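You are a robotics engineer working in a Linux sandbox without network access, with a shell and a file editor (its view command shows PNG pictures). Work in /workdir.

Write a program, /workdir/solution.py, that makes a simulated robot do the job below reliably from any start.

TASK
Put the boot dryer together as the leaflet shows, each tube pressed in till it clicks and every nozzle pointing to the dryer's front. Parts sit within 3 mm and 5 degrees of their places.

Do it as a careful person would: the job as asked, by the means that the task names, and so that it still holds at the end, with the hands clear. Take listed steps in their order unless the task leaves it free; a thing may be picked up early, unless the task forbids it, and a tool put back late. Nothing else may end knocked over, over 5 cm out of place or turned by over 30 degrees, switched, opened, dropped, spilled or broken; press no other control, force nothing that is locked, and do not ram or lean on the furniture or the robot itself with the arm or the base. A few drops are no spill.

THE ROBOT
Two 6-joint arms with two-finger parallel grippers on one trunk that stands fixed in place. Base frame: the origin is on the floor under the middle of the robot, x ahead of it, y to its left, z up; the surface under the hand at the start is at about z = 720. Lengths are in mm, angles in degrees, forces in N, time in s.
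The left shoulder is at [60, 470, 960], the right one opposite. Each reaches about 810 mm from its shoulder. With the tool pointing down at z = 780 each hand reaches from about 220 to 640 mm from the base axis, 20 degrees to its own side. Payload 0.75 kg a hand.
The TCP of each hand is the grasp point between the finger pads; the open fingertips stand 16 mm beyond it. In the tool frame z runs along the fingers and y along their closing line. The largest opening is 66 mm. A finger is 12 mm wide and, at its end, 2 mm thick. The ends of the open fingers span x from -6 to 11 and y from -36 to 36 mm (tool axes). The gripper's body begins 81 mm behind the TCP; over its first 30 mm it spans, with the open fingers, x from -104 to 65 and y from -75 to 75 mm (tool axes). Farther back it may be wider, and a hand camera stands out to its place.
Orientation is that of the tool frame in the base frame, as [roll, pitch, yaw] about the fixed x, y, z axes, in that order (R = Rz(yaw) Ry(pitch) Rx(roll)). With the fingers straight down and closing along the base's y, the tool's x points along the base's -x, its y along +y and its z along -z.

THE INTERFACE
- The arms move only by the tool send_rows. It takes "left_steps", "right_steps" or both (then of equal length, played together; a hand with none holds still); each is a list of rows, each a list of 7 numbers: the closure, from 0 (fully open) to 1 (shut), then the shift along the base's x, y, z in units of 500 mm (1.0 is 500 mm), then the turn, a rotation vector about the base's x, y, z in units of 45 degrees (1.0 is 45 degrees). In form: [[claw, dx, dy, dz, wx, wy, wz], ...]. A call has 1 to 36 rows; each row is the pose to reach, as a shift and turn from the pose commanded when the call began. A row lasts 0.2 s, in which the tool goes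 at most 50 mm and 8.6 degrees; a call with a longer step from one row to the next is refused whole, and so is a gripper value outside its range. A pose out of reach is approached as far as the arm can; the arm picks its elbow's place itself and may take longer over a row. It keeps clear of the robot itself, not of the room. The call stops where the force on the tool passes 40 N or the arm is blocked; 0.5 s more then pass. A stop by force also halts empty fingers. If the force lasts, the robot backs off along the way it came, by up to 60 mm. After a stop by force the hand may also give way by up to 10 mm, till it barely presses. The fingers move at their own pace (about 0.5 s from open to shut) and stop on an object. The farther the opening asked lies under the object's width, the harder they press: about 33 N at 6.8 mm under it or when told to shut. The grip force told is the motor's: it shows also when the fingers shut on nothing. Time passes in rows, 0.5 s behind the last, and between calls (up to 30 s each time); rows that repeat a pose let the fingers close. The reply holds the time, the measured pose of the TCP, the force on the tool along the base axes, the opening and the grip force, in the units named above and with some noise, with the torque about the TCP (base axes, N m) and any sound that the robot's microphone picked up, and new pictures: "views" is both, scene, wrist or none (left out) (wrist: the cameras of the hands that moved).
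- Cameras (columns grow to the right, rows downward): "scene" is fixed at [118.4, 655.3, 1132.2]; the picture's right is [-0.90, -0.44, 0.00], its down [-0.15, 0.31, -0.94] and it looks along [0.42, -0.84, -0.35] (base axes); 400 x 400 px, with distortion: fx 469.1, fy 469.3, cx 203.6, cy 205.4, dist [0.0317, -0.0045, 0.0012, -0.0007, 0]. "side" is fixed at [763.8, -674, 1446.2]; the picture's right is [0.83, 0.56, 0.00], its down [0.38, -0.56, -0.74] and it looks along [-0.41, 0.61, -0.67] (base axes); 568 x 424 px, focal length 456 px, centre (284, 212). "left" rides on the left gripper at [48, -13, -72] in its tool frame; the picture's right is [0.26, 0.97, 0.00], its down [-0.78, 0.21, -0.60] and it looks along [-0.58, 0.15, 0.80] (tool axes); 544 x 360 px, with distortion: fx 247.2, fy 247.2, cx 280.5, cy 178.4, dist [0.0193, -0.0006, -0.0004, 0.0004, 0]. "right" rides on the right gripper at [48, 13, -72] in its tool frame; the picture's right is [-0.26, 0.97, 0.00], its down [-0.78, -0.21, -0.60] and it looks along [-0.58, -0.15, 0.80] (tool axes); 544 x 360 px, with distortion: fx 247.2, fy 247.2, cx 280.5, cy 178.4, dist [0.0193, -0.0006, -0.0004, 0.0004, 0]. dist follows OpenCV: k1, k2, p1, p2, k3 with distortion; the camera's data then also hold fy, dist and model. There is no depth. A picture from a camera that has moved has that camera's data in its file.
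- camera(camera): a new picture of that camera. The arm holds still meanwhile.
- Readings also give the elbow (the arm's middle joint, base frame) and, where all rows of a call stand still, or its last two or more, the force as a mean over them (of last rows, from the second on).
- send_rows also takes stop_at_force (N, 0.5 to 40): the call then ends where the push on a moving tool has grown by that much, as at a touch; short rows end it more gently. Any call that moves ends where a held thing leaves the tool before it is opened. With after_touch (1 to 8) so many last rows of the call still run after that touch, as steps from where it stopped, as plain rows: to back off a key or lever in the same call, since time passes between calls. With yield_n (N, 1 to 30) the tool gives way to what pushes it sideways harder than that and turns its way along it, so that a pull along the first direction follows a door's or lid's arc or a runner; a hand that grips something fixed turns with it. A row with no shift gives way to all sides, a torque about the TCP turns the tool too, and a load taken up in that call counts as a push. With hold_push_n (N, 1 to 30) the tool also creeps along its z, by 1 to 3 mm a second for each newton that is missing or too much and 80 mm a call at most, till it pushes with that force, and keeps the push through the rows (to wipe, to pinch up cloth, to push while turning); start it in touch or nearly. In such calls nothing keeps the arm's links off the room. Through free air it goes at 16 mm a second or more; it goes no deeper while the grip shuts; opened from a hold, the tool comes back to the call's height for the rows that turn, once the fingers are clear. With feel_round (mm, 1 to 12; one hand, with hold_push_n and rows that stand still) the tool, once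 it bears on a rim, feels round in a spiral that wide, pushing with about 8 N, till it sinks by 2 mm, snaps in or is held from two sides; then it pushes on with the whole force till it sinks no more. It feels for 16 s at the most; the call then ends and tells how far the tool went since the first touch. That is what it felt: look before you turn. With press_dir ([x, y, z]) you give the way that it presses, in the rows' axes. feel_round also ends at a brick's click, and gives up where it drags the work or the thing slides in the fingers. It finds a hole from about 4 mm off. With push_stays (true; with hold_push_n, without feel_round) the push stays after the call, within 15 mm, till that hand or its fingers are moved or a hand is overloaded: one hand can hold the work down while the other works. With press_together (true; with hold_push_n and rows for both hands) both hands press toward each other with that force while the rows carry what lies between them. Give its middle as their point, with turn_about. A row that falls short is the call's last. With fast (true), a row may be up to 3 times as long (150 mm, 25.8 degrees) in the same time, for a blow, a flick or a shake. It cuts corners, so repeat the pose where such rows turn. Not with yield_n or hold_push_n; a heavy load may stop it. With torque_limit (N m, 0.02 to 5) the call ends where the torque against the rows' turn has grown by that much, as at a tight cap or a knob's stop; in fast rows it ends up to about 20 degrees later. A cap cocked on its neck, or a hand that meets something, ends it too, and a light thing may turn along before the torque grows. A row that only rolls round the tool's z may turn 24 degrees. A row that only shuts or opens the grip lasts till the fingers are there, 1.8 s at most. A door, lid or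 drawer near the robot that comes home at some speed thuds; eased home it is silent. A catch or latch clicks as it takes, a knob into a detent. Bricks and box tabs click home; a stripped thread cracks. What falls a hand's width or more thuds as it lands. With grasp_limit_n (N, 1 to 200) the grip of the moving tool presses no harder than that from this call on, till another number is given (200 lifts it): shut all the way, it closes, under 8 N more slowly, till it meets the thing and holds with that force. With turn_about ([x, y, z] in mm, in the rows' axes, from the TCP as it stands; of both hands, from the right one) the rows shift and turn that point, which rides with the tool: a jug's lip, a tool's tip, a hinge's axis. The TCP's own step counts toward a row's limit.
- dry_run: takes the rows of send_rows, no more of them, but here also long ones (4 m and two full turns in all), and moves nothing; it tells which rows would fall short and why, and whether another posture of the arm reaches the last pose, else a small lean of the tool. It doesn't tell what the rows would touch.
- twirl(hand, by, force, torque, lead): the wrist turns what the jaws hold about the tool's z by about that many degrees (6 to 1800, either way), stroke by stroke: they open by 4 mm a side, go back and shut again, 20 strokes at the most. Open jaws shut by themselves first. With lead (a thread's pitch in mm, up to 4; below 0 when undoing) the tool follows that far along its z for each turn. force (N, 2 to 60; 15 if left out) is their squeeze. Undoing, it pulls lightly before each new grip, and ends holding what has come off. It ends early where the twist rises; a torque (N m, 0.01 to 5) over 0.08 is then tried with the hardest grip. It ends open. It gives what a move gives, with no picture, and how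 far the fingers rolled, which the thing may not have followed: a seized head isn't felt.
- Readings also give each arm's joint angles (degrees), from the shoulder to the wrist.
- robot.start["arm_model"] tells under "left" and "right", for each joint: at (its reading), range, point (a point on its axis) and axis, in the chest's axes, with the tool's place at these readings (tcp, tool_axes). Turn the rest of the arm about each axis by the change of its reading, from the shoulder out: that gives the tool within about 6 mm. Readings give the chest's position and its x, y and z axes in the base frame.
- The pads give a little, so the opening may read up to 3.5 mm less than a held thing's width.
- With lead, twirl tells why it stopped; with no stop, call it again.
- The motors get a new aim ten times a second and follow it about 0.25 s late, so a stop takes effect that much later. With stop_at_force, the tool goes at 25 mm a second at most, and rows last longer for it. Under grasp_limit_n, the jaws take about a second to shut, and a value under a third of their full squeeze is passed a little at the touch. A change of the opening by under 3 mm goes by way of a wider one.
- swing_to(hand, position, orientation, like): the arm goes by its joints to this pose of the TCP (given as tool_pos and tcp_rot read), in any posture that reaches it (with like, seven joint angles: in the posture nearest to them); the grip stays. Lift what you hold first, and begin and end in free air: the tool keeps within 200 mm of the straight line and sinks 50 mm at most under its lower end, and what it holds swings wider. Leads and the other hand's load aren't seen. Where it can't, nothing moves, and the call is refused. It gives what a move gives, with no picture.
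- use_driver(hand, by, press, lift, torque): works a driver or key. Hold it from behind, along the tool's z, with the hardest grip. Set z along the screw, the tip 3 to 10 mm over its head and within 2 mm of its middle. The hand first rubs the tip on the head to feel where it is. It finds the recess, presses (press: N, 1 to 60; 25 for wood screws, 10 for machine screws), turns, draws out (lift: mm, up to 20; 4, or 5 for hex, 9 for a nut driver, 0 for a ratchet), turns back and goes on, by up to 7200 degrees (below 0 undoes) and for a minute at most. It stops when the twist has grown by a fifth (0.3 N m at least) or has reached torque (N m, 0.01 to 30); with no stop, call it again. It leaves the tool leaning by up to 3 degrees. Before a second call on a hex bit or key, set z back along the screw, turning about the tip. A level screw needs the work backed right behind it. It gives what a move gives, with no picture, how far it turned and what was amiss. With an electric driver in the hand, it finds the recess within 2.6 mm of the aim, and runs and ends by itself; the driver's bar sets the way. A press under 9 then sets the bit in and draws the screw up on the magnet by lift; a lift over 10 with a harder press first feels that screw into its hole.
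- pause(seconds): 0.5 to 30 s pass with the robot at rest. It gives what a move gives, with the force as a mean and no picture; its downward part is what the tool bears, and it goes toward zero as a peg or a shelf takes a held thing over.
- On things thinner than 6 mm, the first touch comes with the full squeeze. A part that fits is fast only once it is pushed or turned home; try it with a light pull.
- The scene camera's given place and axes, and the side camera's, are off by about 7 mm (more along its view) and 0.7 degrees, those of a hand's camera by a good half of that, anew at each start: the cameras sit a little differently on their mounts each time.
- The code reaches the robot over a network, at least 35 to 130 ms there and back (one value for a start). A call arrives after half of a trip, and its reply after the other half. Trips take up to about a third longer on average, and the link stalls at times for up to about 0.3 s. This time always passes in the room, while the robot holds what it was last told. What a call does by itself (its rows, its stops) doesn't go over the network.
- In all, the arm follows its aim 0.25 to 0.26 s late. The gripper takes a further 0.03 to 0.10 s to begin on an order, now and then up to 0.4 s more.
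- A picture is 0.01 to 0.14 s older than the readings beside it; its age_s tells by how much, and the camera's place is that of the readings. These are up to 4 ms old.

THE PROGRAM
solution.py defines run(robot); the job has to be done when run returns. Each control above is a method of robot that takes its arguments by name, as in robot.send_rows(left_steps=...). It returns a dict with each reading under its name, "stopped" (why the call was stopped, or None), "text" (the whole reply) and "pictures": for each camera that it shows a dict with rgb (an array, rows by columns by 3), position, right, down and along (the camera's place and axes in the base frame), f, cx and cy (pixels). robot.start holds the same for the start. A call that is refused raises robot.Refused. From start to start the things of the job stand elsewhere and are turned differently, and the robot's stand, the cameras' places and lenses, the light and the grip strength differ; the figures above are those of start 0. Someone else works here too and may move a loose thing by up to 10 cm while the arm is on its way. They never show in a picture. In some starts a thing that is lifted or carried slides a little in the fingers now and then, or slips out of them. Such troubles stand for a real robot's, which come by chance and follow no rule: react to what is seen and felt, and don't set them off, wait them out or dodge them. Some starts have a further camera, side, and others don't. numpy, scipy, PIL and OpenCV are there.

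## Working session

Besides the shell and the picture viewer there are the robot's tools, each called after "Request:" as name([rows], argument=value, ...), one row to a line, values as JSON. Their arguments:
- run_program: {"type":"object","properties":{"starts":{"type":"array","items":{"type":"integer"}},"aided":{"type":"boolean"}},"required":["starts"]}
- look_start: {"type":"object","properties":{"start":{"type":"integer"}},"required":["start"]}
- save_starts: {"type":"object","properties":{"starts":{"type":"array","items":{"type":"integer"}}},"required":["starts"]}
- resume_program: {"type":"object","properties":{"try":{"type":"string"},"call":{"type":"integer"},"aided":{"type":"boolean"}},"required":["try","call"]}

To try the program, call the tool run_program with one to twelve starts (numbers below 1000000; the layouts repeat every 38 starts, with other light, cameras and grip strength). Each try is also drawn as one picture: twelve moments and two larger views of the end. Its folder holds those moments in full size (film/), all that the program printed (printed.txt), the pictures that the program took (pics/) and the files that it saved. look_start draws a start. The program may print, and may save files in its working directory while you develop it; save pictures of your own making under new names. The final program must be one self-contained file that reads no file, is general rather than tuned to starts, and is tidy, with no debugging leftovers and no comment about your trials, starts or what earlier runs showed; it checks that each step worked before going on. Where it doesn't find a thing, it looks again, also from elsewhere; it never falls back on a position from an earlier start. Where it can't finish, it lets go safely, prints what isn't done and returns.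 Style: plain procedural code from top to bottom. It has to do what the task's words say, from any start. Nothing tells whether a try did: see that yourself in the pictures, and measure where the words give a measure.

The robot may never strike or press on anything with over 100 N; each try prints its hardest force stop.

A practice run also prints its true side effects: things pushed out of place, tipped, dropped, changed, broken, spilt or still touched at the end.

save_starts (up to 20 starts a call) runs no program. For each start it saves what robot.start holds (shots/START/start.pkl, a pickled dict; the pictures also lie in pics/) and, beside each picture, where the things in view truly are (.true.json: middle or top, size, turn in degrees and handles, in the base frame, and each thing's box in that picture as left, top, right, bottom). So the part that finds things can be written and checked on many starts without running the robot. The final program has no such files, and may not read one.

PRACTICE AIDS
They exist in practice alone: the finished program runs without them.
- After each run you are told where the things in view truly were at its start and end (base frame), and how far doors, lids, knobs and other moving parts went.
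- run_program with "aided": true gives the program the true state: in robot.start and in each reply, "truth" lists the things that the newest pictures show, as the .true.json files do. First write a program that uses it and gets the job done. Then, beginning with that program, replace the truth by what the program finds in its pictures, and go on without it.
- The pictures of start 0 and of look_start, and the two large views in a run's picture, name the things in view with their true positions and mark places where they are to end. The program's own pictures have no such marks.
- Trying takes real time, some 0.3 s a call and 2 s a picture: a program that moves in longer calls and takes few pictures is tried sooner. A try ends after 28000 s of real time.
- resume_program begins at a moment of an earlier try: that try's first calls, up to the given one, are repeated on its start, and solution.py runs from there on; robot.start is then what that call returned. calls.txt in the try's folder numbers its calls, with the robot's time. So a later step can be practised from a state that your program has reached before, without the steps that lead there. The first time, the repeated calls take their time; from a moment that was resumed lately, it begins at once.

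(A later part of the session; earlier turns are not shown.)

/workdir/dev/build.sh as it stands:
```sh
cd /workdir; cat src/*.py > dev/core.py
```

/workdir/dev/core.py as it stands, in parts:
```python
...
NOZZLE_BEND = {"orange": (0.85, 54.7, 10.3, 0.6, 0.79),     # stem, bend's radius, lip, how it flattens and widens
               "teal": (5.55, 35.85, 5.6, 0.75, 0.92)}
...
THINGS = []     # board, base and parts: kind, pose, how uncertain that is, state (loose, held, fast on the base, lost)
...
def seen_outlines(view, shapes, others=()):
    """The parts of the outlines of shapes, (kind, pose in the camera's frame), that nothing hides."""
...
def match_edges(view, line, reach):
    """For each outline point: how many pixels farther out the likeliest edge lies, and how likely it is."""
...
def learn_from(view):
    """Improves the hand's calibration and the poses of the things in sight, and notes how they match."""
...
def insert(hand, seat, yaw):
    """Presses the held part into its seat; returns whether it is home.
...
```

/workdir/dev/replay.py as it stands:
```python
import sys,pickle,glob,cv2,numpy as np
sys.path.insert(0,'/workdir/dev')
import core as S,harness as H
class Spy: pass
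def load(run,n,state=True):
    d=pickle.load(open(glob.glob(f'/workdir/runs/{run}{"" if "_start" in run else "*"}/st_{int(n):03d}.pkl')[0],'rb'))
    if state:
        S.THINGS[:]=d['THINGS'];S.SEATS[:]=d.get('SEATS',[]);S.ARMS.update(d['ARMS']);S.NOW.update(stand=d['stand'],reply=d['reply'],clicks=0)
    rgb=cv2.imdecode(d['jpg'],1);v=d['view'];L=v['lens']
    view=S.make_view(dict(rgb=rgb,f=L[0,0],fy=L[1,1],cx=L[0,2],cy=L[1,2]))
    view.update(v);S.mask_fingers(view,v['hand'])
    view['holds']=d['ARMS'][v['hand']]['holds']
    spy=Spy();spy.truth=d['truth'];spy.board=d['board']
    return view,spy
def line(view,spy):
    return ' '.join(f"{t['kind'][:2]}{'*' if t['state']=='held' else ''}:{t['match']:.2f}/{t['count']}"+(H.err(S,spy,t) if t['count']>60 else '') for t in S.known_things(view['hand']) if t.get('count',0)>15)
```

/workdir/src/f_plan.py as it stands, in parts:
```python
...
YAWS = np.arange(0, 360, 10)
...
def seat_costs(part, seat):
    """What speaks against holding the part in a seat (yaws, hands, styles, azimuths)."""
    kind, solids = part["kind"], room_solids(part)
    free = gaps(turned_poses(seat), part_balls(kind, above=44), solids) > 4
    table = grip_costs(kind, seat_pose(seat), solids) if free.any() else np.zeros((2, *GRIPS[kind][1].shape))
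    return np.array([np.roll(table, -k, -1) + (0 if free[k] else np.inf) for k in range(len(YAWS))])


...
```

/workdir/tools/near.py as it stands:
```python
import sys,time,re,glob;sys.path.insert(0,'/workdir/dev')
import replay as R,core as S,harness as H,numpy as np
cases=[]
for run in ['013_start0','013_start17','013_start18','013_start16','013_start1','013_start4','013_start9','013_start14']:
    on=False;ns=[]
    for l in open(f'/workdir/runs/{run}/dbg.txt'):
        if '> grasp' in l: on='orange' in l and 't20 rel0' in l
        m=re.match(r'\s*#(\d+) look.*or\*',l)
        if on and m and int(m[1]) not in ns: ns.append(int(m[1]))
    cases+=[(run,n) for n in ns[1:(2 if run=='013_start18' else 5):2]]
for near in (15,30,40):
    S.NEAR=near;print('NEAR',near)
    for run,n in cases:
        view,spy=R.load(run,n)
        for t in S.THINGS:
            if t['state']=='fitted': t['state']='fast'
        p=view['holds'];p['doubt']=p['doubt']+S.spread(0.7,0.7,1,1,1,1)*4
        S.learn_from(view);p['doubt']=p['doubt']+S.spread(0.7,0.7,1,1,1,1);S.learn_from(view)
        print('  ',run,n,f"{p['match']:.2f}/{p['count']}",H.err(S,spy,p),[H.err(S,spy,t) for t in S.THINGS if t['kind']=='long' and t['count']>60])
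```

View /workdir/v/o.jpg

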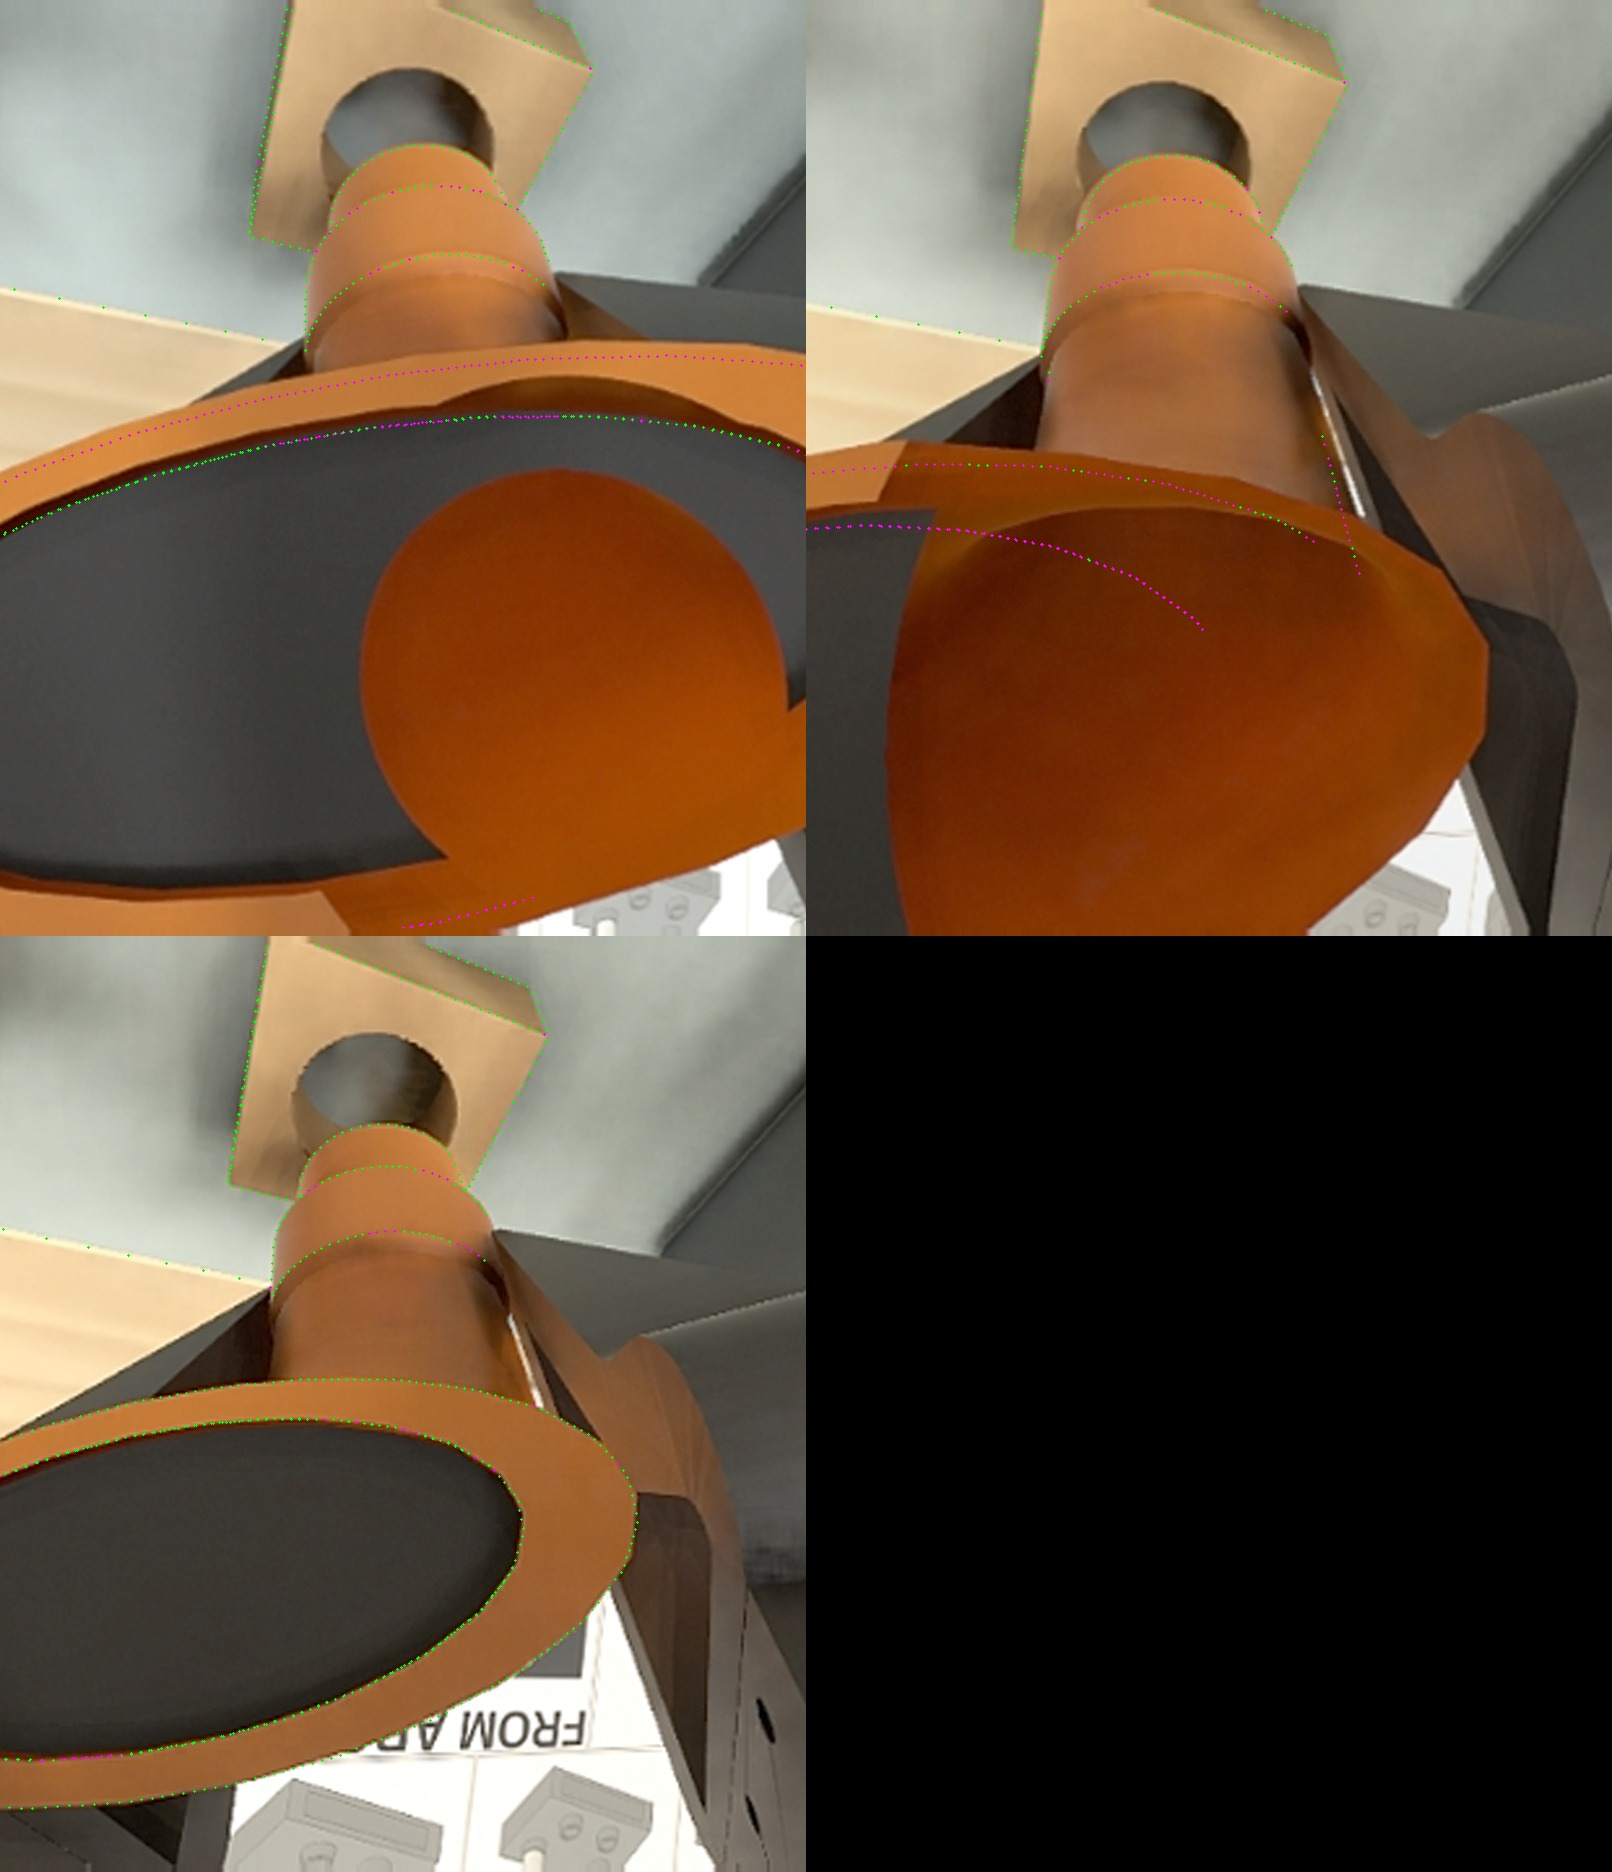

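```bash
cd /workdir; cat > /tmp/n.py <<'E'
import sys;sys.path.insert(0,'/workdir/dev')
import replay as R,core as S,harness as H,numpy as np
for near in (15,25,30,40):
  S.NEAR=near
  for run,n in (('013_start4',181),('013_start17',139),('013_start0',144)):
    view,spy=R.load(run,n);p=view['holds']
    l,=S.seen_outlines(view,[(p['kind'],view['mount']@p['grip'])]);o,w=S.match_edges(view,l,1.5)
    print(near,run,len(w),w.mean().round(2),np.histogram(l['at'][:,2],[0,15,20,25,30,40,60,80,100,200])[0],np.sqrt(np.diag(p['doubt'])),end=' ')
    S.learn_from(view);print(R.line(view,spy))
E
python3 /tmp/n.py; python3 tools/near.py
```

```text
15 013_start4 622 0.38 [  0 327 185   0   0   0  28  73   9] [5.1 0.4 10.0 0.4 7.0 10.0] bo:0.88/143 or*:0.29/630(0,-1,1 y-0.7) te:0.81/81(-0,0,1 y0.1)
15 013_start17 355 0.36 [  0 198  26   0   0   8  41  74   8] [10.4 0.8 20.0 0.8 14.0 20.0] bo:0.90/129 or*:0.24/413(1,-0,-1 y0.9 t2/1) te:0.76/30
15 013_start0 681 0.23 [  0   0 233 286  63   0   0  64  35] [5.1 0.4 10.0 0.4 7.0 10.0] bo:0.89/165 or*:0.82/665(0,-1,-2 y-0.7) te:0.60/86(-0,0,0 y-2.2)
25 013_start4 110 0.69 [ 0  0  0  0  0  0 28 73  9] [5.1 0.4 10.0 0.4 7.0 10.0] bo:0.82/56 or*:0.05/117(0,-1,1 y-0.7) te:0.82/83(-0,0,1 y0.1)
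25 013_start17 131 0.59 [ 0  0  0  0  0  8 41 74  8] [10.4 0.8 20.0 0.8 14.0 20.0] bo:0.75/111 or*:0.13/124(1,-0,-1 y0.9 t2/1) te:0.76/31
25 013_start0 448 0.31 [  0   0   0 286  63   0   0  64  35] [5.1 0.4 10.0 0.4 7.0 10.0] bo:0.89/166 or*:0.61/510(1,-1,-2 y0.3) te:0.60/86(-0,0,0 y-2.2)
30 013_start4 110 0.69 [ 0  0  0  0  0  0 28 73  9] [5.1 0.4 10.0 0.4 7.0 10.0] bo:0.82/56 or*:0.05/117(0,-1,1 y-0.7) te:0.82/83(-0,0,1 y0.1)
30 013_start17 131 0.59 [ 0  0  0  0  0  8 41 74  8] [10.4 0.8 20.0 0.8 14.0 20.0] bo:0.75/111 or*:0.13/124(1,-0,-1 y0.9 t2/1) te:0.76/31
30 013_start0 162 0.47 [ 0  0  0  0 63  0  0 64 35] [5.1 0.4 10.0 0.4 7.0 10.0] bo:0.91/61 or*:0.22/227(0,-1,-1 y-0.3 t1/0) te:0.46/48
40 013_start4 110 0.69 [ 0  0  0  0  0  0 28 73  9] [5.1 0.4 10.0 0.4 7.0 10.0] bo:0.82/56 or*:0.07/116(0,-1,1 y-0.7) te:0.82/83(-0,0,1 y0.1)
40 013_start17 131 0.59 [ 0  0  0  0  0  8 41 74  8] [10.4 0.8 20.0 0.8 14.0 20.0] bo:0.75/111 or*:0.13/124(1,-0,-1 y0.9 t2/1) te:0.76/31
40 013_start0 99 0.7 [ 0  0  0  0  0  0  0 64 35] [5.1 0.4 10.0 0.4 7.0 10.0] bo:0.91/77 or*:0.18/176(0,-1,-1 y-0.3 t1/0) te:0.60/78(-0,0,0 y-2.2)
NEAR 15
   013_start0 144 0.81/665 (0,-1,-2 y-0.6) []
   013_start0 148 0.80/665 (1,-1,-1 y0.3 t1/1) ['(1,-1,-1)']
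   013_start17 139 0.26/498 (1,-0,-1 y0.9 t2/1) []
   013_start17 143 0.30/346 (2,1,-1 y0.0 t0/1) []
   013_start18 189 0.60/546 (1,-0,-0 y-0.0) []
   013_start16 182 0.56/653 (-0,0,-1 y0.1 t1/1) []
   013_start16 186 0.56/656 (-1,-0,-1 y0.2) ['(-1,-1,-0)']
   013_start1 143 0.73/669 (0,-1,-1 y-0.3) []
   013_start1 147 0.77/670 (-1,-0,-0 y-0.6 t0/1) []
   013_start4 181 0.20/591 (0,-1,1 y-0.7) []
   013_start4 185 0.21/557 (0,-0,0 y0.5) []
   013_start9 177 0.44/515 (2,-0,-2 y1.5 t1/0) []
   013_start9 181 0.71/517 (-0,-1,-1 y0.2 t1/1) ['(2,-2,-2 t1/0)']
   013_start14 155 0.71/472 (-1,-0,-0 y0.4) []
   013_start14 159 0.65/470 (1,1,-1 y-0.1 t1/1) ['(0,0,-1)']
NEAR 30
   013_start0 144 0.16/221 (0,-1,-1 y-0.3 t1/0) []
   013_start0 148 0.19/165 (1,-1,-0 y0.5 t0/1) []
   013_start17 139 0.11/141 (1,-0,-1 y0.9 t2/1) []
   013_start17 143 0.24/93 (2,1,-1 y0.0 t0/1) []
   013_start18 189 0.64/98 (1,0,-0 y-0.7) []
   013_start16 182 0.09/123 (-1,0,0 y-1.3 t1/1) []
   013_start16 186 0.17/124 (-2,0,1 y-1.2) []
   013_start1 143 0.21/295 (-0,-0,0 y-0.7) []
   013_start1 147 0.25/362 (-1,-1,1 y-1.1 t0/1) []
   013_start4 181 0.07/150 (0,-1,1 y-0.7) []
   013_start4 185 0.07/124 (0,-0,0 y0.5) []
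   013_start9 177 0.72/104 (0,0,-1 y-0.7) []
   013_start9 181 0.67/106 (-1,0,-0 y-2.6 t2/1) ['(2,-2,-2 t1/0)']
   013_start14 155 0.72/101 (-1,0,-0 y-0.7) []
   013_start14 159 0.49/183 (2,0,0 y0.8 t2/1) ['(0,0,-1)']
NEAR 40
   013_start0 144 0.10/86 (0,-1,-1 y-0.3 t1/0) []
   013_start0 148 0.18/110 (1,-1,-0 y0.5 t0/1) []
   013_start17 139 0.11/141 (1,-0,-1 y0.9 t2/1) []
   013_start17 143 0.24/93 (2,1,-1 y0.0 t0/1) []
   013_start18 189 0.49/162 (4,-0,-2 y-0.3 t3/0) []
   013_start16 182 0.10/89 (-1,0,0 y-1.2 t1/1) []
   013_start16 186 0.19/120 (-2,0,1 y-1.2) []
   013_start1 143 0.15/264 (-0,-0,0 y-0.7) []
   013_start1 147 0.78/98 (-1,-0,-0 y-1.1 t0/1) []
   013_start4 181 0.12/84 (0,-1,1 y-0.7) []
   013_start4 185 0.11/83 (0,-0,0 y0.5) []
   013_start9 177 0.72/104 (0,0,-1 y-0.7) []
   013_start9 181 0.67/106 (-1,0,-0 y-2.6 t2/1) ['(2,-2,-2 t1/0)']
   013_start14 155 0.72/101 (-1,0,-0 y-0.7) []
   013_start14 159 0.72/103 (0,0,-0 y-1.9 t1/1) ['(0,0,-1)']
```

```bash
cd /workdir; sed -i "s/p=view\['holds'\];p\['doubt'\]=p\['doubt'\]+/p=view['holds'];p['doubt']=S.DRIFT*4+/; s/for near in (15,30,40)/for near in (15,35,45)/" tools/near.py; python3 tools/near.py
```

```text
NEAR 15
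   013_start0 144 0.81/665 (0,-1,-2 y-0.6) []
   013_start0 148 0.80/665 (1,-1,-1 y0.3 t1/1) ['(1,-1,-1)']
   013_start17 139 0.46/366 (1,-0,-2 y2.3 t1/1) []
   013_start17 143 0.50/351 (2,1,-1 y0.9 t1/1) ['(1,1,-1)']
   013_start18 189 0.61/546 (1,-0,-0 y-0.0) []
   013_start16 182 0.56/655 (-0,0,-1 y0.1 t1/1) []
   013_start16 186 0.56/655 (-1,-0,-1 y0.1) ['(-1,-1,-0)']
   013_start1 143 0.73/669 (0,-1,-1 y-0.3) []
   013_start1 147 0.64/663 (-1,0,-1 y0.1 t0/1) []
   013_start4 181 0.49/833 (1,-0,-1 y0.7) []
   013_start4 185 0.28/712 (0,-0,0 y0.5) []
   013_start9 177 0.44/515 (2,-0,-2 y1.6 t1/0) []
   013_start9 181 0.55/519 (0,-1,-1 y-1.1 t0/1) ['(2,-2,-2 t1/0)']
   013_start14 155 0.71/472 (-1,-0,-0 y0.4) []
   013_start14 159 0.70/473 (1,0,-0 y0.2 t1/1) ['(0,0,-1)']
NEAR 35
   013_start0 144 0.74/97 (1,-1,-2 y-0.2) []
   013_start0 148 0.69/100 (0,-1,0 y0.7 t1/1) ['(1,-1,-1)']
   013_start17 139 0.62/133 (1,-0,-1 y2.5 t1/1) []
   013_start17 143 0.56/135 (3,0,-2 y2.6 t1/1) ['(1,1,-1)']
   013_start18 189 0.56/157 (3,-1,-1 y2.2 t2/0) []
   013_start16 182 0.73/113 (-1,1,-1 y-1.4 t1/1) []
   013_start16 186 0.76/115 (-2,0,-0 y-1.5) ['(-1,-1,-0)']
   013_start1 143 0.71/98 (0,-0,-1 y-1.2) []
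   013_start1 147 0.79/113 (-1,-0,-1 y-1.2 t0/1) []
   013_start4 181 0.71/110 (1,-0,-1 y-0.5) []
   013_start4 185 0.79/109 (0,0,-1 y0.3) []
   013_start9 177 0.72/105 (0,0,-1 y-0.8) []
   013_start9 181 0.67/106 (-1,0,-0 y-2.6 t2/1) ['(2,-2,-2 t1/0)']
   013_start14 155 0.73/101 (-1,0,-0 y-1.0) []
   013_start14 159 0.72/103 (0,0,-0 y-1.9 t1/1) ['(0,0,-1)']
NEAR 45
   013_start0 144 0.74/97 (1,-1,-2 y-0.2) []
   013_start0 148 0.69/100 (0,-1,0 y0.7 t1/1) ['(1,-1,-1)']
   013_start17 139 0.62/130 (1,-0,-1 y2.3 t1/1) []
   013_start17 143 0.59/130 (3,1,-2 y2.8 t1/1) ['(1,1,-1)']
   013_start18 189 0.69/97 (1,0,-0 y-0.5) []
   013_start16 182 0.73/113 (-1,1,-1 y-1.4 t1/1) []
   013_start16 186 0.76/115 (-2,0,-0 y-1.5) ['(-1,-1,-0)']
   013_start1 143 0.71/98 (0,-0,-1 y-1.2) []
   013_start1 147 0.77/97 (-1,-0,-0 y-1.1 t0/1) []
   013_start4 181 0.71/110 (1,-0,-1 y-0.5) []
   013_start4 185 0.79/109 (0,0,-1 y0.3) []
   013_start9 177 0.72/105 (0,0,-1 y-0.8) []
   013_start9 181 0.67/106 (-1,0,-0 y-2.6 t2/1) ['(2,-2,-2 t1/0)']
   013_start14 155 0.73/101 (-1,0,-0 y-1.0) []
   013_start14 159 0.72/103 (0,0,-0 y-1.9 t1/1) ['(0,0,-1)']
```

```bash
cd /workdir; sed -i 's/^NEAR, FAR = 15, 5000 .*/NEAR, FAR = 40, 5000        # the depths between which the models match what a camera shows/' src/c_vision.py; sh dev/build.sh; cat tools/seg.sh
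```

```text
# seg.sh RUN FROM TO
awk -v a=$2 -v b=$3 '{ if (match($0,/#[0-9]+/)) n=substr($0,RSTART+1,RLENGTH-1)+0; if (n>=a && n<=b) print }' runs/$1/dbg.txt | sed -E "s/ *!! \['stops so far: [0-9]+, the hardest at [0-9]+ N'\]//; s/^ +//" | cut -c1-${4:-200}
```

Request:
run_program(starts=[18,17], aided=true)

```text
start 18: the program ran to its end; ended at 814 s after 458 calls; force stops 0; side effects: none; picture: runs/016_start18/film.png
truly, at the start (base frame, mm): orange nozzle middle [561.0, -154.0, 781.0], turned -55.0 degrees; orange nozzle middle [452.0, -264.0, 781.0], turned -30.0 degrees; teal nozzle middle [570.0, -244.0, 774.0], turned -140.0 degrees; teal nozzle middle [453.0, -142.0, 774.0], turned -115.0 degrees; long dryer tube middle [575.0, 390.0, 809.0], turned -90.0 degrees; long dryer tube middle [460.0, 285.0, 809.0], turned -90.0 degrees; short dryer tube middle [575.0, 285.0, 777.0], turned -90.0 degrees; short dryer tube middle [460.0, 390.0, 777.0], turned -90.0 degrees; boot dryer base middle [520.0, 70.0, 769.0], turned -90.0 degrees; boot dryer work board middle [490.0, 70.0, 735.0], turned -90.0 degrees
truly, at the end (base frame, mm): orange nozzle middle [545.0, -4.0, 978.0], turned -90.0 degrees; orange nozzle middle [545.0, 145.0, 978.0], turned -88.0 degrees; teal nozzle middle [472.0, 26.0, 905.0], turned -89.0 degrees; teal nozzle middle [473.0, 116.0, 905.0], turned -91.0 degrees; long dryer tube middle [562.0, -4.0, 869.0], turned -89.0 degrees; long dryer tube middle [562.0, 146.0, 869.0], turned -92.0 degrees; short dryer tube middle [480.0, 116.0, 836.0], turned -33.0 degrees; short dryer tube middle [480.0, 26.0, 836.0], turned 0.0 degrees

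start 17: the program ran to its end; ended at 809 s after 452 calls; force stops 0; side effects: none; picture: runs/016_start17/film.png
truly, at the start (base frame, mm): orange nozzle middle [411.0, -155.0, 781.0], turned -55.0 degrees; orange nozzle middle [302.0, -265.0, 781.0], turned -30.0 degrees; teal nozzle middle [420.0, -244.0, 774.0], turned -140.0 degrees; teal nozzle middle [303.0, -142.0, 774.0], turned -115.0 degrees; long dryer tube middle [425.0, 390.0, 809.0], turned -90.0 degrees; long dryer tube middle [310.0, 285.0, 809.0], turned -90.0 degrees; short dryer tube middle [425.0, 285.0, 777.0], turned -90.0 degrees; short dryer tube middle [310.0, 390.0, 777.0], turned -90.0 degrees; boot dryer base middle [370.0, 70.0, 769.0], turned -90.0 degrees; boot dryer work board middle [340.0, 70.0, 735.0], turned -90.0 degrees; leaflet middle [647.0, 46.0, 853.0], turned -100.0 degrees
truly, at the end (base frame, mm): orange nozzle middle [396.0, -4.0, 978.0], turned -90.0 degrees; orange nozzle middle [396.0, 145.0, 978.0], turned -90.0 degrees; teal nozzle middle [323.0, 116.0, 905.0], turned -91.0 degrees; teal nozzle middle [323.0, 26.0, 905.0], turned -90.0 degrees; long dryer tube middle [412.0, -4.0, 869.0], turned -89.0 degrees; long dryer tube middle [413.0, 146.0, 869.0], turned -71.0 degrees; short dryer tube middle [330.0, 26.0, 836.0], turned 2.0 degrees; short dryer tube middle [331.0, 116.0, 836.0], turned 43.0 degrees
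```

```bash
cd /workdir; grep -v ' mv \| look ' runs/016_start18/dbg.txt | cut -c1-200; cat runs/016_start18/printed.txt
```

```text
 < board_in view = [[511.1 80.5 740.0]y-0t1 0.61]  
> survey 4 cpu 7
> look_over [0.0 270.0 30.0] -75 cpu 7
> look_over [0.0 270.0 30.0] -15 cpu 10
> look_over [0.0 -270.0 30.0] 75 cpu 12
> look_over [0.0 -270.0 30.0] 15 cpu 17
  finds orange 144 cpu 21 0.71[-59.8 -318.9 1.2]y61t1 0.71[-59.7 -318.9 1.1]y61t0 0.70[-59.8 -318.8 1.1]y60t1 0.59[54.6 -215.4 0.5]y35t0 0.56[54.5 -215.0 0.4]y36t0 0.27[54.2 -214.9 2.0]y62t1
  finds teal 144 cpu 24 0.66[-61.1 -215.5 2.0]y-25t1 0.63[54.6 -318.7 0.6]y-50t1 0.62[54.6 -318.8 0.7]y-50t1 0.59[54.2 -319.0 0.9]y-50t2 0.32[-60.6 -214.2 1.9]y39t0 0.27[-60.2 -215.7 0.7]y25t1
  finds long 6 cpu 26 0.74[53.7 317.0 -1.8]y-1t0 0.72[-60.1 212.3 -3.0]y2t1 0.24[53.9 212.6 -1.0]y1t1 0.19[-60.2 317.1 0.8]y-0t1
  finds short 6 cpu 27 0.74[-59.7 317.5 -1.6]y0t0 0.63[54.3 212.7 -0.6]y0t1 0.33[53.0 317.3 1.3]y-0t1 0.23[-60.5 212.7 -1.2]y0t2
 < survey 4 = True  
> work_on seat[41.8 -75.0 57.8] cpu 27
> grasp plan(1.5 left long@[53.7 317.0 -1.8] h42 t60 rel-80) cpu 31
> set_down plan(1.5 left long@[56.0 317.3 -1.5] h42 t60 rel-80) cpu 40
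 < choose_seat plan(1.5 left long@[56.0 317.3 -1.5] h42 t60 rel-80) = [0 0]  
 < choose_seat plan(1.5 left long@[56.0 317.3 -1.5] h42 t60 rel-80) = [0 0]  
 < hover left seat[42.0 -74.9 57.8] 0 = True [-0.7 0.1 29.7] 
 < lower left seat[42.1 -75.1 57.7] 0 = True [0.3 -1.0 -0.2] 
 < insert left seat[42.1 -75.1 57.7] 0 = True [0.3 -1.0 -0.2] 
> let_go left cpu 44
 < sits_right seat[42.2 -75.5 57.6] long@[42.4 -76.3 57.6] 2.35 = True  [0.3 -0.8 -0.0] yaw 0.6 lean 0.4
 < work_on seat[41.8 -75.0 57.8] = True  
> work_on seat[42.0 74.5 57.7] cpu 45
> grasp plan(1.6 left long@[-59.6 212.3 -1.9] h56 t50 rel30) cpu 47
> set_down plan(1.6 left long@[-58.8 214.4 -1.7] h56 t50 rel30) cpu 51
 < choose_seat plan(1.6 left long@[-58.8 214.4 -1.7] h56 t50 rel30) = [0 0]  
 < choose_seat plan(1.6 left long@[-58.8 214.4 -1.7] h56 t50 rel30) = [0 0]  
 < hover left seat[41.7 74.5 57.6] 0 = True [1.3 -2.3 31.2] 
 < lower left seat[42.3 74.3 57.5] 0 = True [0.6 -0.2 -0.2] 
 < insert left seat[42.3 74.3 57.5] 0 = True [0.6 -0.2 -0.2] 
> let_go left cpu 59
 < sits_right seat[42.2 74.1 57.6] long@[42.9 74.4 57.4] 2.35 = True  [0.8 0.3 -0.1] yaw 2.2 lean 0.7
 < work_on seat[42.0 74.5 57.7] = True  
> work_on seat? cpu 59
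> grasp plan(7.8 right orange@[-59.9 -319.4 1.7] h34 t70 rel50) cpu 67
> set_down plan(7.8 right orange@[-60.1 -317.8 2.4] h34 t70 rel50) cpu 76
 < choose_seat plan(7.8 right orange@[-60.1 -317.8 2.4] h34 t70 rel50) = [5 33]  
 < choose_seat plan(7.8 right orange@[-60.1 -317.8 2.4] h34 t70 rel50) = [5 33]  
 < hover right seat[-39.7 -45.8 57.6] 330 = True [0.0 0.9 29.7] 
 < lower right seat[-39.6 -45.9 57.7] 330 = True [1.7 1.0 0.2] 
 < insert right seat[-39.6 -45.9 57.7] 330 = True [1.5 0.8 0.6] 
> let_go right cpu 84
 < sits_right seat[42.6 74.4 197.4] orange@[-37.2 -44.6 58.0] 2.35 = False  [-79.9 -118.9 -139.4] yaw -30.7 lean 0.8
 < work_on seat? = True  
> work_on seat[42.6 74.4 197.4] cpu 85
> grasp plan(0.7 left orange@[-37.2 -44.6 58.0] h29 t70 rel20) cpu 90
> set_down plan(0.7 left orange@[-37.8 -45.4 58.0] h29 t70 rel20) cpu 96
 < choose_seat plan(0.7 left orange@[-37.8 -45.4 58.0] h29 t70 rel20) = [0 0]  
 < choose_seat plan(0.7 left orange@[-37.8 -45.4 58.0] h29 t70 rel20) = [0 0]  
 < hover left seat[42.0 74.4 197.6] 0 = True [0.2 0.4 28.3] 
 < lower left seat[42.5 74.5 197.4] 0 = True [0.9 -0.3 -0.0] 
 < insert left seat[42.5 74.5 197.4] 0 = True [0.1 -0.4 0.0] 
> turn_to left seat[43.1 74.3 197.5] 0 cpu 100
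 < turn_to left seat[43.1 74.3 197.5] 0 = None [0.1 -0.4 0.0] 
> let_go left cpu 100
 < sits_right seat[43.2 74.6 197.5] orange@[43.8 74.9 197.7] 2.50 = True  [0.6 0.2 0.2] yaw 1.3 lean 0.5
 < work_on seat[42.6 74.4 197.4] = True  
> work_on seat? cpu 100
> grasp plan(11.8 right orange@[55.2 -214.1 1.5] h38 t20 rel0) cpu 105
> set_down plan(11.8 right orange@[55.6 -214.6 1.4] h38 t20 rel0) cpu 116
 < choose_seat plan(11.8 right orange@[55.6 -214.6 1.4] h38 t20 rel0) = [5 3]  
 < choose_seat plan(11.8 right orange@[55.6 -214.6 1.4] h38 t20 rel0) = [5 3]  
 < hover right seat[-39.1 -45.3 57.5] 30 = True [-1.6 -1.9 21.8] 
 < lower right seat[-39.5 -45.0 57.8] 30 = True [2.8 1.2 -1.9] 
 < insert right seat[-39.5 -45.0 57.8] 30 = True [2.6 1.3 -2.0] 
> let_go right cpu 133
 < sits_right seat[42.5 -75.1 197.7] orange@[-38.5 -43.3 56.9] 2.35 = False  [-81.0 31.9 -140.9] yaw 29.7 lean 0.6
 < work_on seat? = True  
> work_on seat[42.5 -75.1 197.7] cpu 135
> grasp plan(1.0 right orange@[-38.5 -43.3 56.9] h33 t70 rel0) cpu 136
> set_down plan(1.0 right orange@[-38.8 -44.4 57.6] h33 t70 rel0) cpu 147
 < choose_seat plan(1.0 right orange@[-38.8 -44.4 57.6] h33 t70 rel0) = [0 0]  
 < choose_seat plan(1.0 right orange@[-38.8 -44.4 57.6] h33 t70 rel0) = [0 0]  
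 < hover right seat[42.6 -75.1 197.4] 0 = True [-0.3 -0.2 28.7] 
 < lower right seat[43.1 -75.0 197.5] 0 = True [0.6 0.5 0.3] 
 < insert right seat[43.1 -75.0 197.5] 0 = True [0.6 0.1 0.4] 
> turn_to right seat[43.3 -74.6 197.7] 0 cpu 153
 < turn_to right seat[43.3 -74.6 197.7] 0 = None [0.6 0.1 0.4] 
> let_go right cpu 153
 < sits_right seat[43.3 -74.8 197.7] orange@[44.6 -74.8 197.6] 2.50 = True  [1.3 -0.0 -0.1] yaw -0.1 lean 0.0
 < work_on seat[42.5 -75.1 197.7] = True  
> work_on seat[-38.9 -45.1 57.6] cpu 154
> grasp plan(0.8 left short@[-59.6 318.2 -1.0] h42 t50 rel-90) cpu 158
> set_down plan(0.8 left short@[-59.3 318.5 -1.1] h42 t50 rel-90) cpu 164
 < choose_seat plan(0.8 left short@[-59.3 318.5 -1.1] h42 t50 rel-90) = [0 9]  
 < choose_seat plan(0.8 left short@[-59.3 318.5 -1.1] h42 t50 rel-90) = [0 9]  
 < hover left seat[-39.5 -45.6 57.5] 90 = True [1.4 -0.7 31.5] 
 < lower left seat[-39.5 -45.6 57.5] 90 = True [0.3 -0.2 -0.1] 
 < insert left seat[-39.5 -45.6 57.5] 90 = True [0.3 -0.2 -0.1] 
> let_go left cpu 174
 < sits_right seat[-39.4 -45.4 57.5] short@[-39.2 -45.4 57.5] 2.35 = True  [0.1 0.0 -0.0] yaw 89.8 lean 0.2
 < work_on seat[-38.9 -45.1 57.6] = True  
> work_on seat[-39.5 44.6 57.6] cpu 175
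> grasp plan(0.8 left short@[55.1 214.2 -1.0] h42 t50 rel-60) cpu 176
> set_down plan(0.8 left short@[55.2 213.9 -1.1] h42 t50 rel-60) cpu 181
 < choose_seat plan(0.8 left short@[55.2 213.9 -1.1] h42 t50 rel-60) = [0 5]  
 < choose_seat plan(0.8 left short@[55.2 213.9 -1.1] h42 t50 rel-60) = [0 5]  
 < hover left seat[-39.8 44.4 57.6] 50 = True [0.1 1.5 27.5] 
 < lower left seat[-39.7 44.6 57.5] 50 = True [0.8 -0.1 0.1] 
 < insert left seat[-39.7 44.6 57.5] 50 = True [0.8 -0.1 0.1] 
> let_go left cpu 187
 < sits_right seat[-39.5 44.6 57.5] short@[-39.2 44.7 57.6] 2.35 = True  [0.4 0.0 0.1] yaw 49.9 lean 0.3
 < work_on seat[-39.5 44.6 57.6] = True  
> work_on seat? cpu 188
> grasp plan(5.1 right teal@[-59.4 -214.9 1.9] h34 t60 rel0) cpu 195
> set_down plan(5.1 right teal@[-59.1 -215.7 2.2] h34 t60 rel0) cpu 201
 < choose_seat plan(5.1 right teal@[-59.1 -215.7 2.2] h34 t60 rel0) = [0 3]  
 < choose_seat plan(5.1 right teal@[-59.1 -215.7 2.2] h34 t60 rel0) = [0 3]  
 < hover right seat[-39.4 44.9 132.5] 30 = True [-0.5 1.0 29.7] 
 < lower right seat[-38.9 45.3 132.4] 30 = True [0.1 0.9 0.4] 
 < insert right seat[-38.9 45.3 132.4] 30 = True [-0.5 0.4 0.0] 
> turn_to right seat[-38.8 45.6 132.7] 30 cpu 207
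 < turn_to right seat[-38.8 45.6 132.7] 30 = None [-0.5 0.4 0.0] 
> let_go right cpu 207
 < sits_right seat[-38.8 45.3 132.6] teal@[-38.4 45.8 132.4] 2.35 = False  [0.4 0.5 -0.3] yaw 30.1 lean 0.5
 < work_on seat? = True  
> work_on seat[-38.8 45.3 132.6] cpu 208
> grasp plan(0.7 left teal@[-38.4 45.8 132.4] h31 t50 rel0) cpu 210
 < lower left seat[-39.2 45.0 132.6] 29.89 = True [0.1 -0.4 0.1] 
 < insert left seat[-39.2 45.0 132.6] 29.89 = True [0.3 -0.2 0.3] 
 < choose_turn plan(0.7 left teal@[-39.1 45.1 132.6] h31 t50 rel0) 29.89 = 0  
> turn_to left seat[-39.1 44.9 132.6] 0 cpu 217
 < lower left seat[-39.4 44.9 132.5] 0 = True [0.9 0.3 -0.4] 
 < turn_to left seat[-39.1 44.9 132.6] 0 = None [0.9 0.3 -0.4] 
> let_go left cpu 219
 < sits_right seat[-39.4 45.2 132.4] teal@[-38.5 45.1 132.3] 2.50 = True  [0.9 -0.1 -0.2] yaw -1.1 lean 0.2
 < work_on seat[-38.8 45.3 132.6] = True  
> work_on seat? cpu 220
> grasp plan(2.2 right teal@[55.1 -320.0 2.0] h37 t50 rel0) cpu 221
> set_down plan(2.2 right teal@[55.2 -320.8 1.9] h37 t50 rel0) cpu 227
 < choose_seat plan(2.2 right teal@[55.2 -320.8 1.9] h37 t50 rel0) = [0 0]  
 < choose_seat plan(2.2 right teal@[55.2 -320.8 1.9] h37 t50 rel0) = [0 0]  
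 < hover right seat[-39.5 -44.8 132.4] 0 = True [-0.3 0.3 26.8] 
 < lower right seat[-39.7 -44.7 132.5] 0 = True [0.7 0.7 14.5] 
 < lower right seat[-39.9 -44.6 132.7] 0 = True [0.9 0.6 0.0] 
 < insert right seat[-39.7 -44.7 132.5] 0 = True [0.8 0.7 0.1] 
> turn_to right seat[-40.1 -44.6 132.7] 0 cpu 235
 < turn_to right seat[-40.1 -44.6 132.7] 0 = None [0.8 0.7 0.1] 
> let_go right cpu 235
 < sits_right seat[-40.0 -44.5 132.7] teal@[-38.7 -44.0 132.1] 2.35 = True  [1.2 0.5 -0.6] yaw 1.1 lean 0.6
 < work_on seat? = True  
> inspect_dryer  cpu 236
> look_over [0.3 0.3 149.8] -40 280 cpu 236
> look_over [-0.6 -0.2 149.8] 40 280 cpu 240
 < sits_right seat[41.5 -74.8 57.6] long@[41.5 -74.8 57.6] 3.20 = True  [0.0 0.0 -0.0] yaw -0.0 lean 0.1
 < sits_right seat[41.7 75.2 57.6] long@[41.8 75.1 57.6] 3.20 = True  [0.1 -0.0 0.0] yaw -0.0 lean 0.1
 < sits_right seat[41.9 75.2 197.6] orange@[42.4 75.8 197.0] 3.20 = True  [0.5 0.6 -0.6] yaw 0.5 lean 0.2
 < sits_right seat[41.7 -74.7 197.6] orange@[42.9 -75.0 196.8] 3.20 = True  [1.2 -0.3 -0.8] yaw 0.0 lean 0.2
 < sits_right seat[-40.5 -44.7 57.7] short@[-40.4 -44.7 57.8] 3.20 = True  [0.1 0.0 0.1] yaw -0.0 lean 0.1
 < sits_right seat[-40.4 45.3 57.7] short@[-40.3 45.2 57.8] 3.20 = True  [0.1 -0.1 0.1] yaw 0.0 lean 0.1
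 < sits_right seat[-40.2 45.3 132.8] teal@[-39.6 45.9 132.5] 3.20 = True  [0.6 0.6 -0.3] yaw -0.6 lean 0.2
 < sits_right seat[-40.3 -44.6 132.8] teal@[-39.8 -44.2 132.0] 3.20 = True  [0.6 0.4 -0.8] yaw 1.0 lean 0.2
END cpu 244 wall 1583
```

View /workdir/runs/016_start18/film.png

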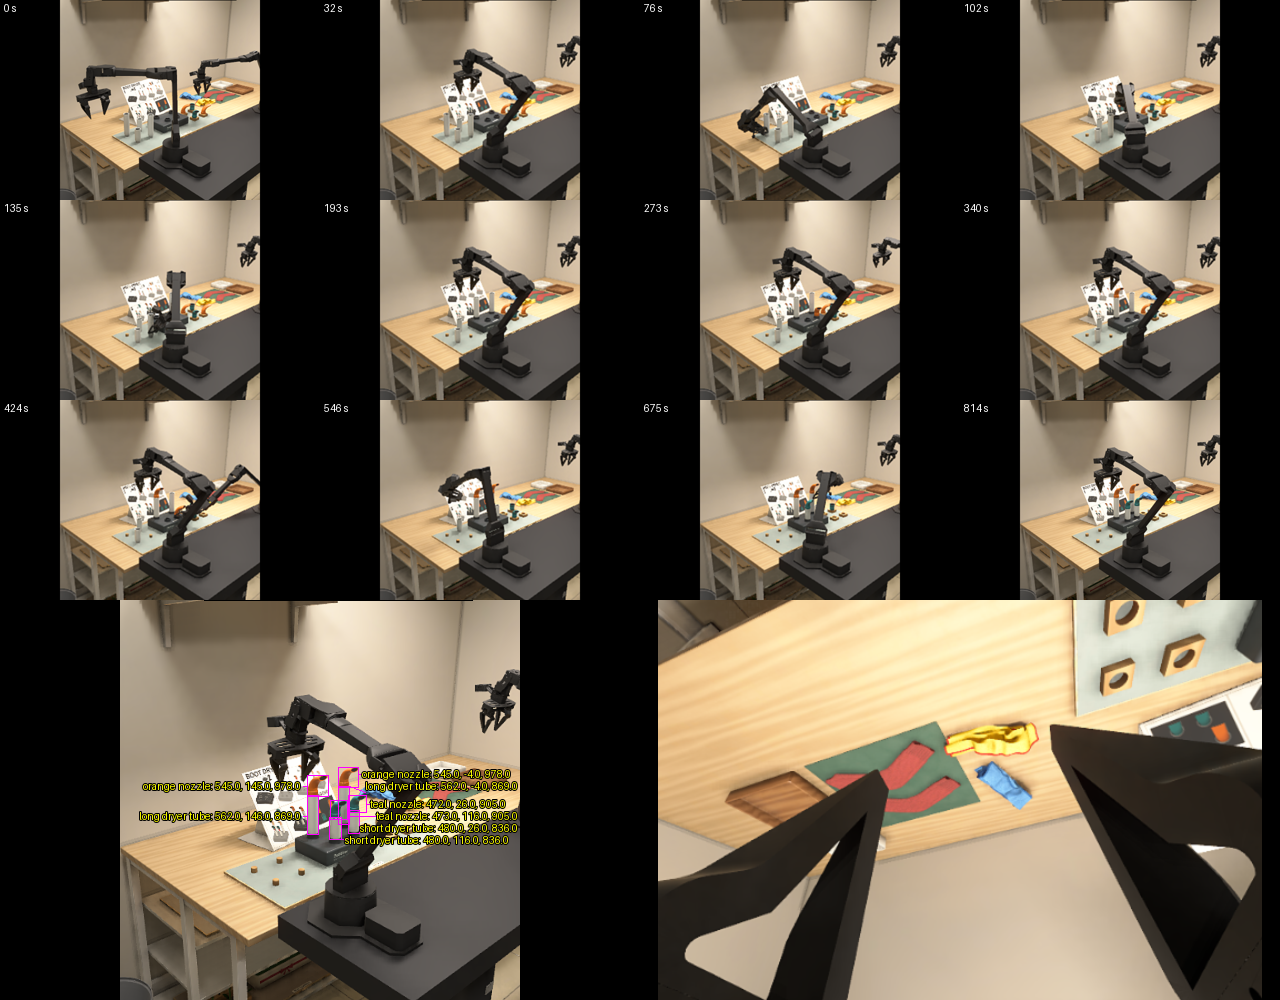

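```bash
cd /workdir; grep -n '!!' runs/016_start18/dbg.txt | cut -c1-260; echo; grep -v ' mv \| look ' runs/016_start17/dbg.txt | grep 'grasp\|FAILED\|lower\|hover.*False\|END' | cut -c1-200;  grep -n '!!' runs/016_start17/dbg.txt | cut -c1-260; ls runs/016_start18 | grep -v '^ov_\|^st_'; du -sh runs; df -h . | tail -1
```

```text
70:    #49 mv l 111.3 2 [557.9 -2.6 828.0] F [-9.7 7.7 8.9] w 34.9 q [ 33  58  60  77  38 -96]  !! ['heard: snap']
122:    #89 mv l 170.0 2 [557.3 137.3 848.1] F [-0.2 -1.7 6.4] w 36.0 q [ 48  51  65 -57  64 107]  !! ['heard: snap']
405:    #293 mv l 530.9 2 [471.4 18.2 833.6] F [-4.4 3.5 8.9] w 35.8 q [ 60  47  75 -65  47 106]  !! ['heard: snap']
450:    #327 mv l 586.4 2 [471.4 108.6 832.4] F [-2.5 1.5 8.5] w 35.8 q [ 53  34 101 -84  33 120]  !! ['heard: snap']

> grasp plan(1.2 left long@[53.8 317.0 -0.9] h42 t60 rel-110) cpu 49
 < lower left seat[42.0 -75.7 57.9] 0 = True [0.1 0.1 0.7] 
> grasp plan(1.8 left long@[-59.8 213.3 -0.7] h99 t20 rel-160) cpu 65
 < hover left seat[42.0 74.0 58.1] 10 = False [2.0 -2.0 40.7] 
 < lower left seat[42.2 74.0 58.1] 20 = True [-0.1 -0.2 0.4] 
> grasp plan(9.6 right orange@[-60.1 -320.1 1.8] h34 t70 rel60) cpu 90
 < lower right seat[42.2 74.1 198.1] 330 = True [0.4 0.3 0.3] 
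> grasp plan(0.7 left orange@[43.2 74.5 197.8] h29 t70 rel30) cpu 110
 < lower left seat[42.5 74.0 198.2] -28.13 = True [0.3 -0.6 -0.2] 
 < lower left seat[43.0 74.0 198.3] 0 = True [-0.1 -0.8 -0.5] 
> grasp plan(7.3 right orange@[54.4 -215.6 1.8] h38 t20 rel0) cpu 120
 < lower right seat[42.6 -75.4 198.0] 40 = True [0.7 -0.4 0.5] 
> grasp plan(0.8 right orange@[42.9 -74.9 197.6] h29 t70 rel80) cpu 145
 < lower right seat[42.4 -75.0 198.3] 34.35 = True [0.8 -0.2 0.1] 
 < lower right seat[42.7 -76.2 198.1] 0 = True [0.2 1.0 2.2] 
> grasp plan(1.0 left short@[54.7 213.3 -0.3] h42 t50 rel-110) cpu 158
 < lower left seat[-39.4 -46.0 57.9] 100 = True [0.5 -0.2 -0.2] 
> grasp plan(2.2 left short@[-59.2 318.7 -0.6] h57 t40 rel-120) cpu 179
 < lower left seat[-39.5 43.9 58.1] 130 = True [0.8 -0.0 -0.2] 
> grasp plan(5.3 right teal@[55.0 -320.1 1.9] h38 t40 rel0) cpu 195
 < lower right seat[-39.5 44.3 133.1] 20 = True [1.0 1.0 0.4] 
> grasp plan(0.6 left teal@[-38.9 44.9 132.5] h31 t50 rel0) cpu 214
 < lower left seat[-39.1 44.4 133.0] 20.68 = True [-0.1 -0.2 -0.0] 
 < lower left seat[-39.3 44.3 132.8] 0 = True [0.9 0.2 0.5] 
> grasp plan(6.1 right teal@[-60.1 -215.3 2.0] h38 t30 rel0) cpu 227
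 < lower right seat[-39.8 -45.1 133.1] 350 = True [1.0 0.3 0.1] 
> grasp plan(0.5 right teal@[-39.1 -45.1 132.5] h29 t70 rel30) cpu 247
 < lower right seat[-39.6 -45.0 133.0] -9.14 = True [1.0 0.8 -0.1] 
 < lower right seat[-39.4 -44.6 133.0] 0 = True [0.6 0.5 0.3] 
END cpu 265 wall 1623
71:    #47 mv l 123.6 2 [418.9 -0.2 835.6] F [-6.5 5.5 8.8] w 35.0 q [  36   51   75   75   61 -116]  !! ['heard: snap']
126:    #86 mv l 176.8 2 [412.1 145.3 888.8] F [1.4 0.6 9.3] w 35.3 q [  34   33   78   22   76 -112]  !! ['heard: snap']
372:    #262 mv l 488.6 2 [334.4 33.0 830.5] F [-3.7 5.0 10.6] w 35.1 q [ 73  34 103 -76  43 120]  !! ['heard: snap']
419:    #298 mv l 546.5 2 [332.1 121.8 845.7] F [-0.2 -1.1 7.7] w 36.1 q [ 69  27 105 -51  56 117]  !! ['heard: snap']
calls.txt
dbg.txt
film
film.png
log.pkl
pics
printed.txt
solution.py
1.3G	runs
/dev/vda        252G  3.2G   78G   4% /
```

```bash
cd /workdir; python3 - <<'E'
import re
p='src/f_plan.py';s=open(p).read()
s=s.replace('''    return np.array([np.roll(table, -k, -1) + (0 if free[k] else np.inf) for k in range(len(YAWS))])''','''    makeshift = kind in NOZZLE_BEND and seat["on"] is THINGS[1]
    return np.array([np.roll(table, -k, -1) + (1.0 * makeshift if free[k] else np.inf) for k in range(len(YAWS))])''')
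open(p,'w').write(s)
E
sh dev/build.sh
```

```text
(no output)
```

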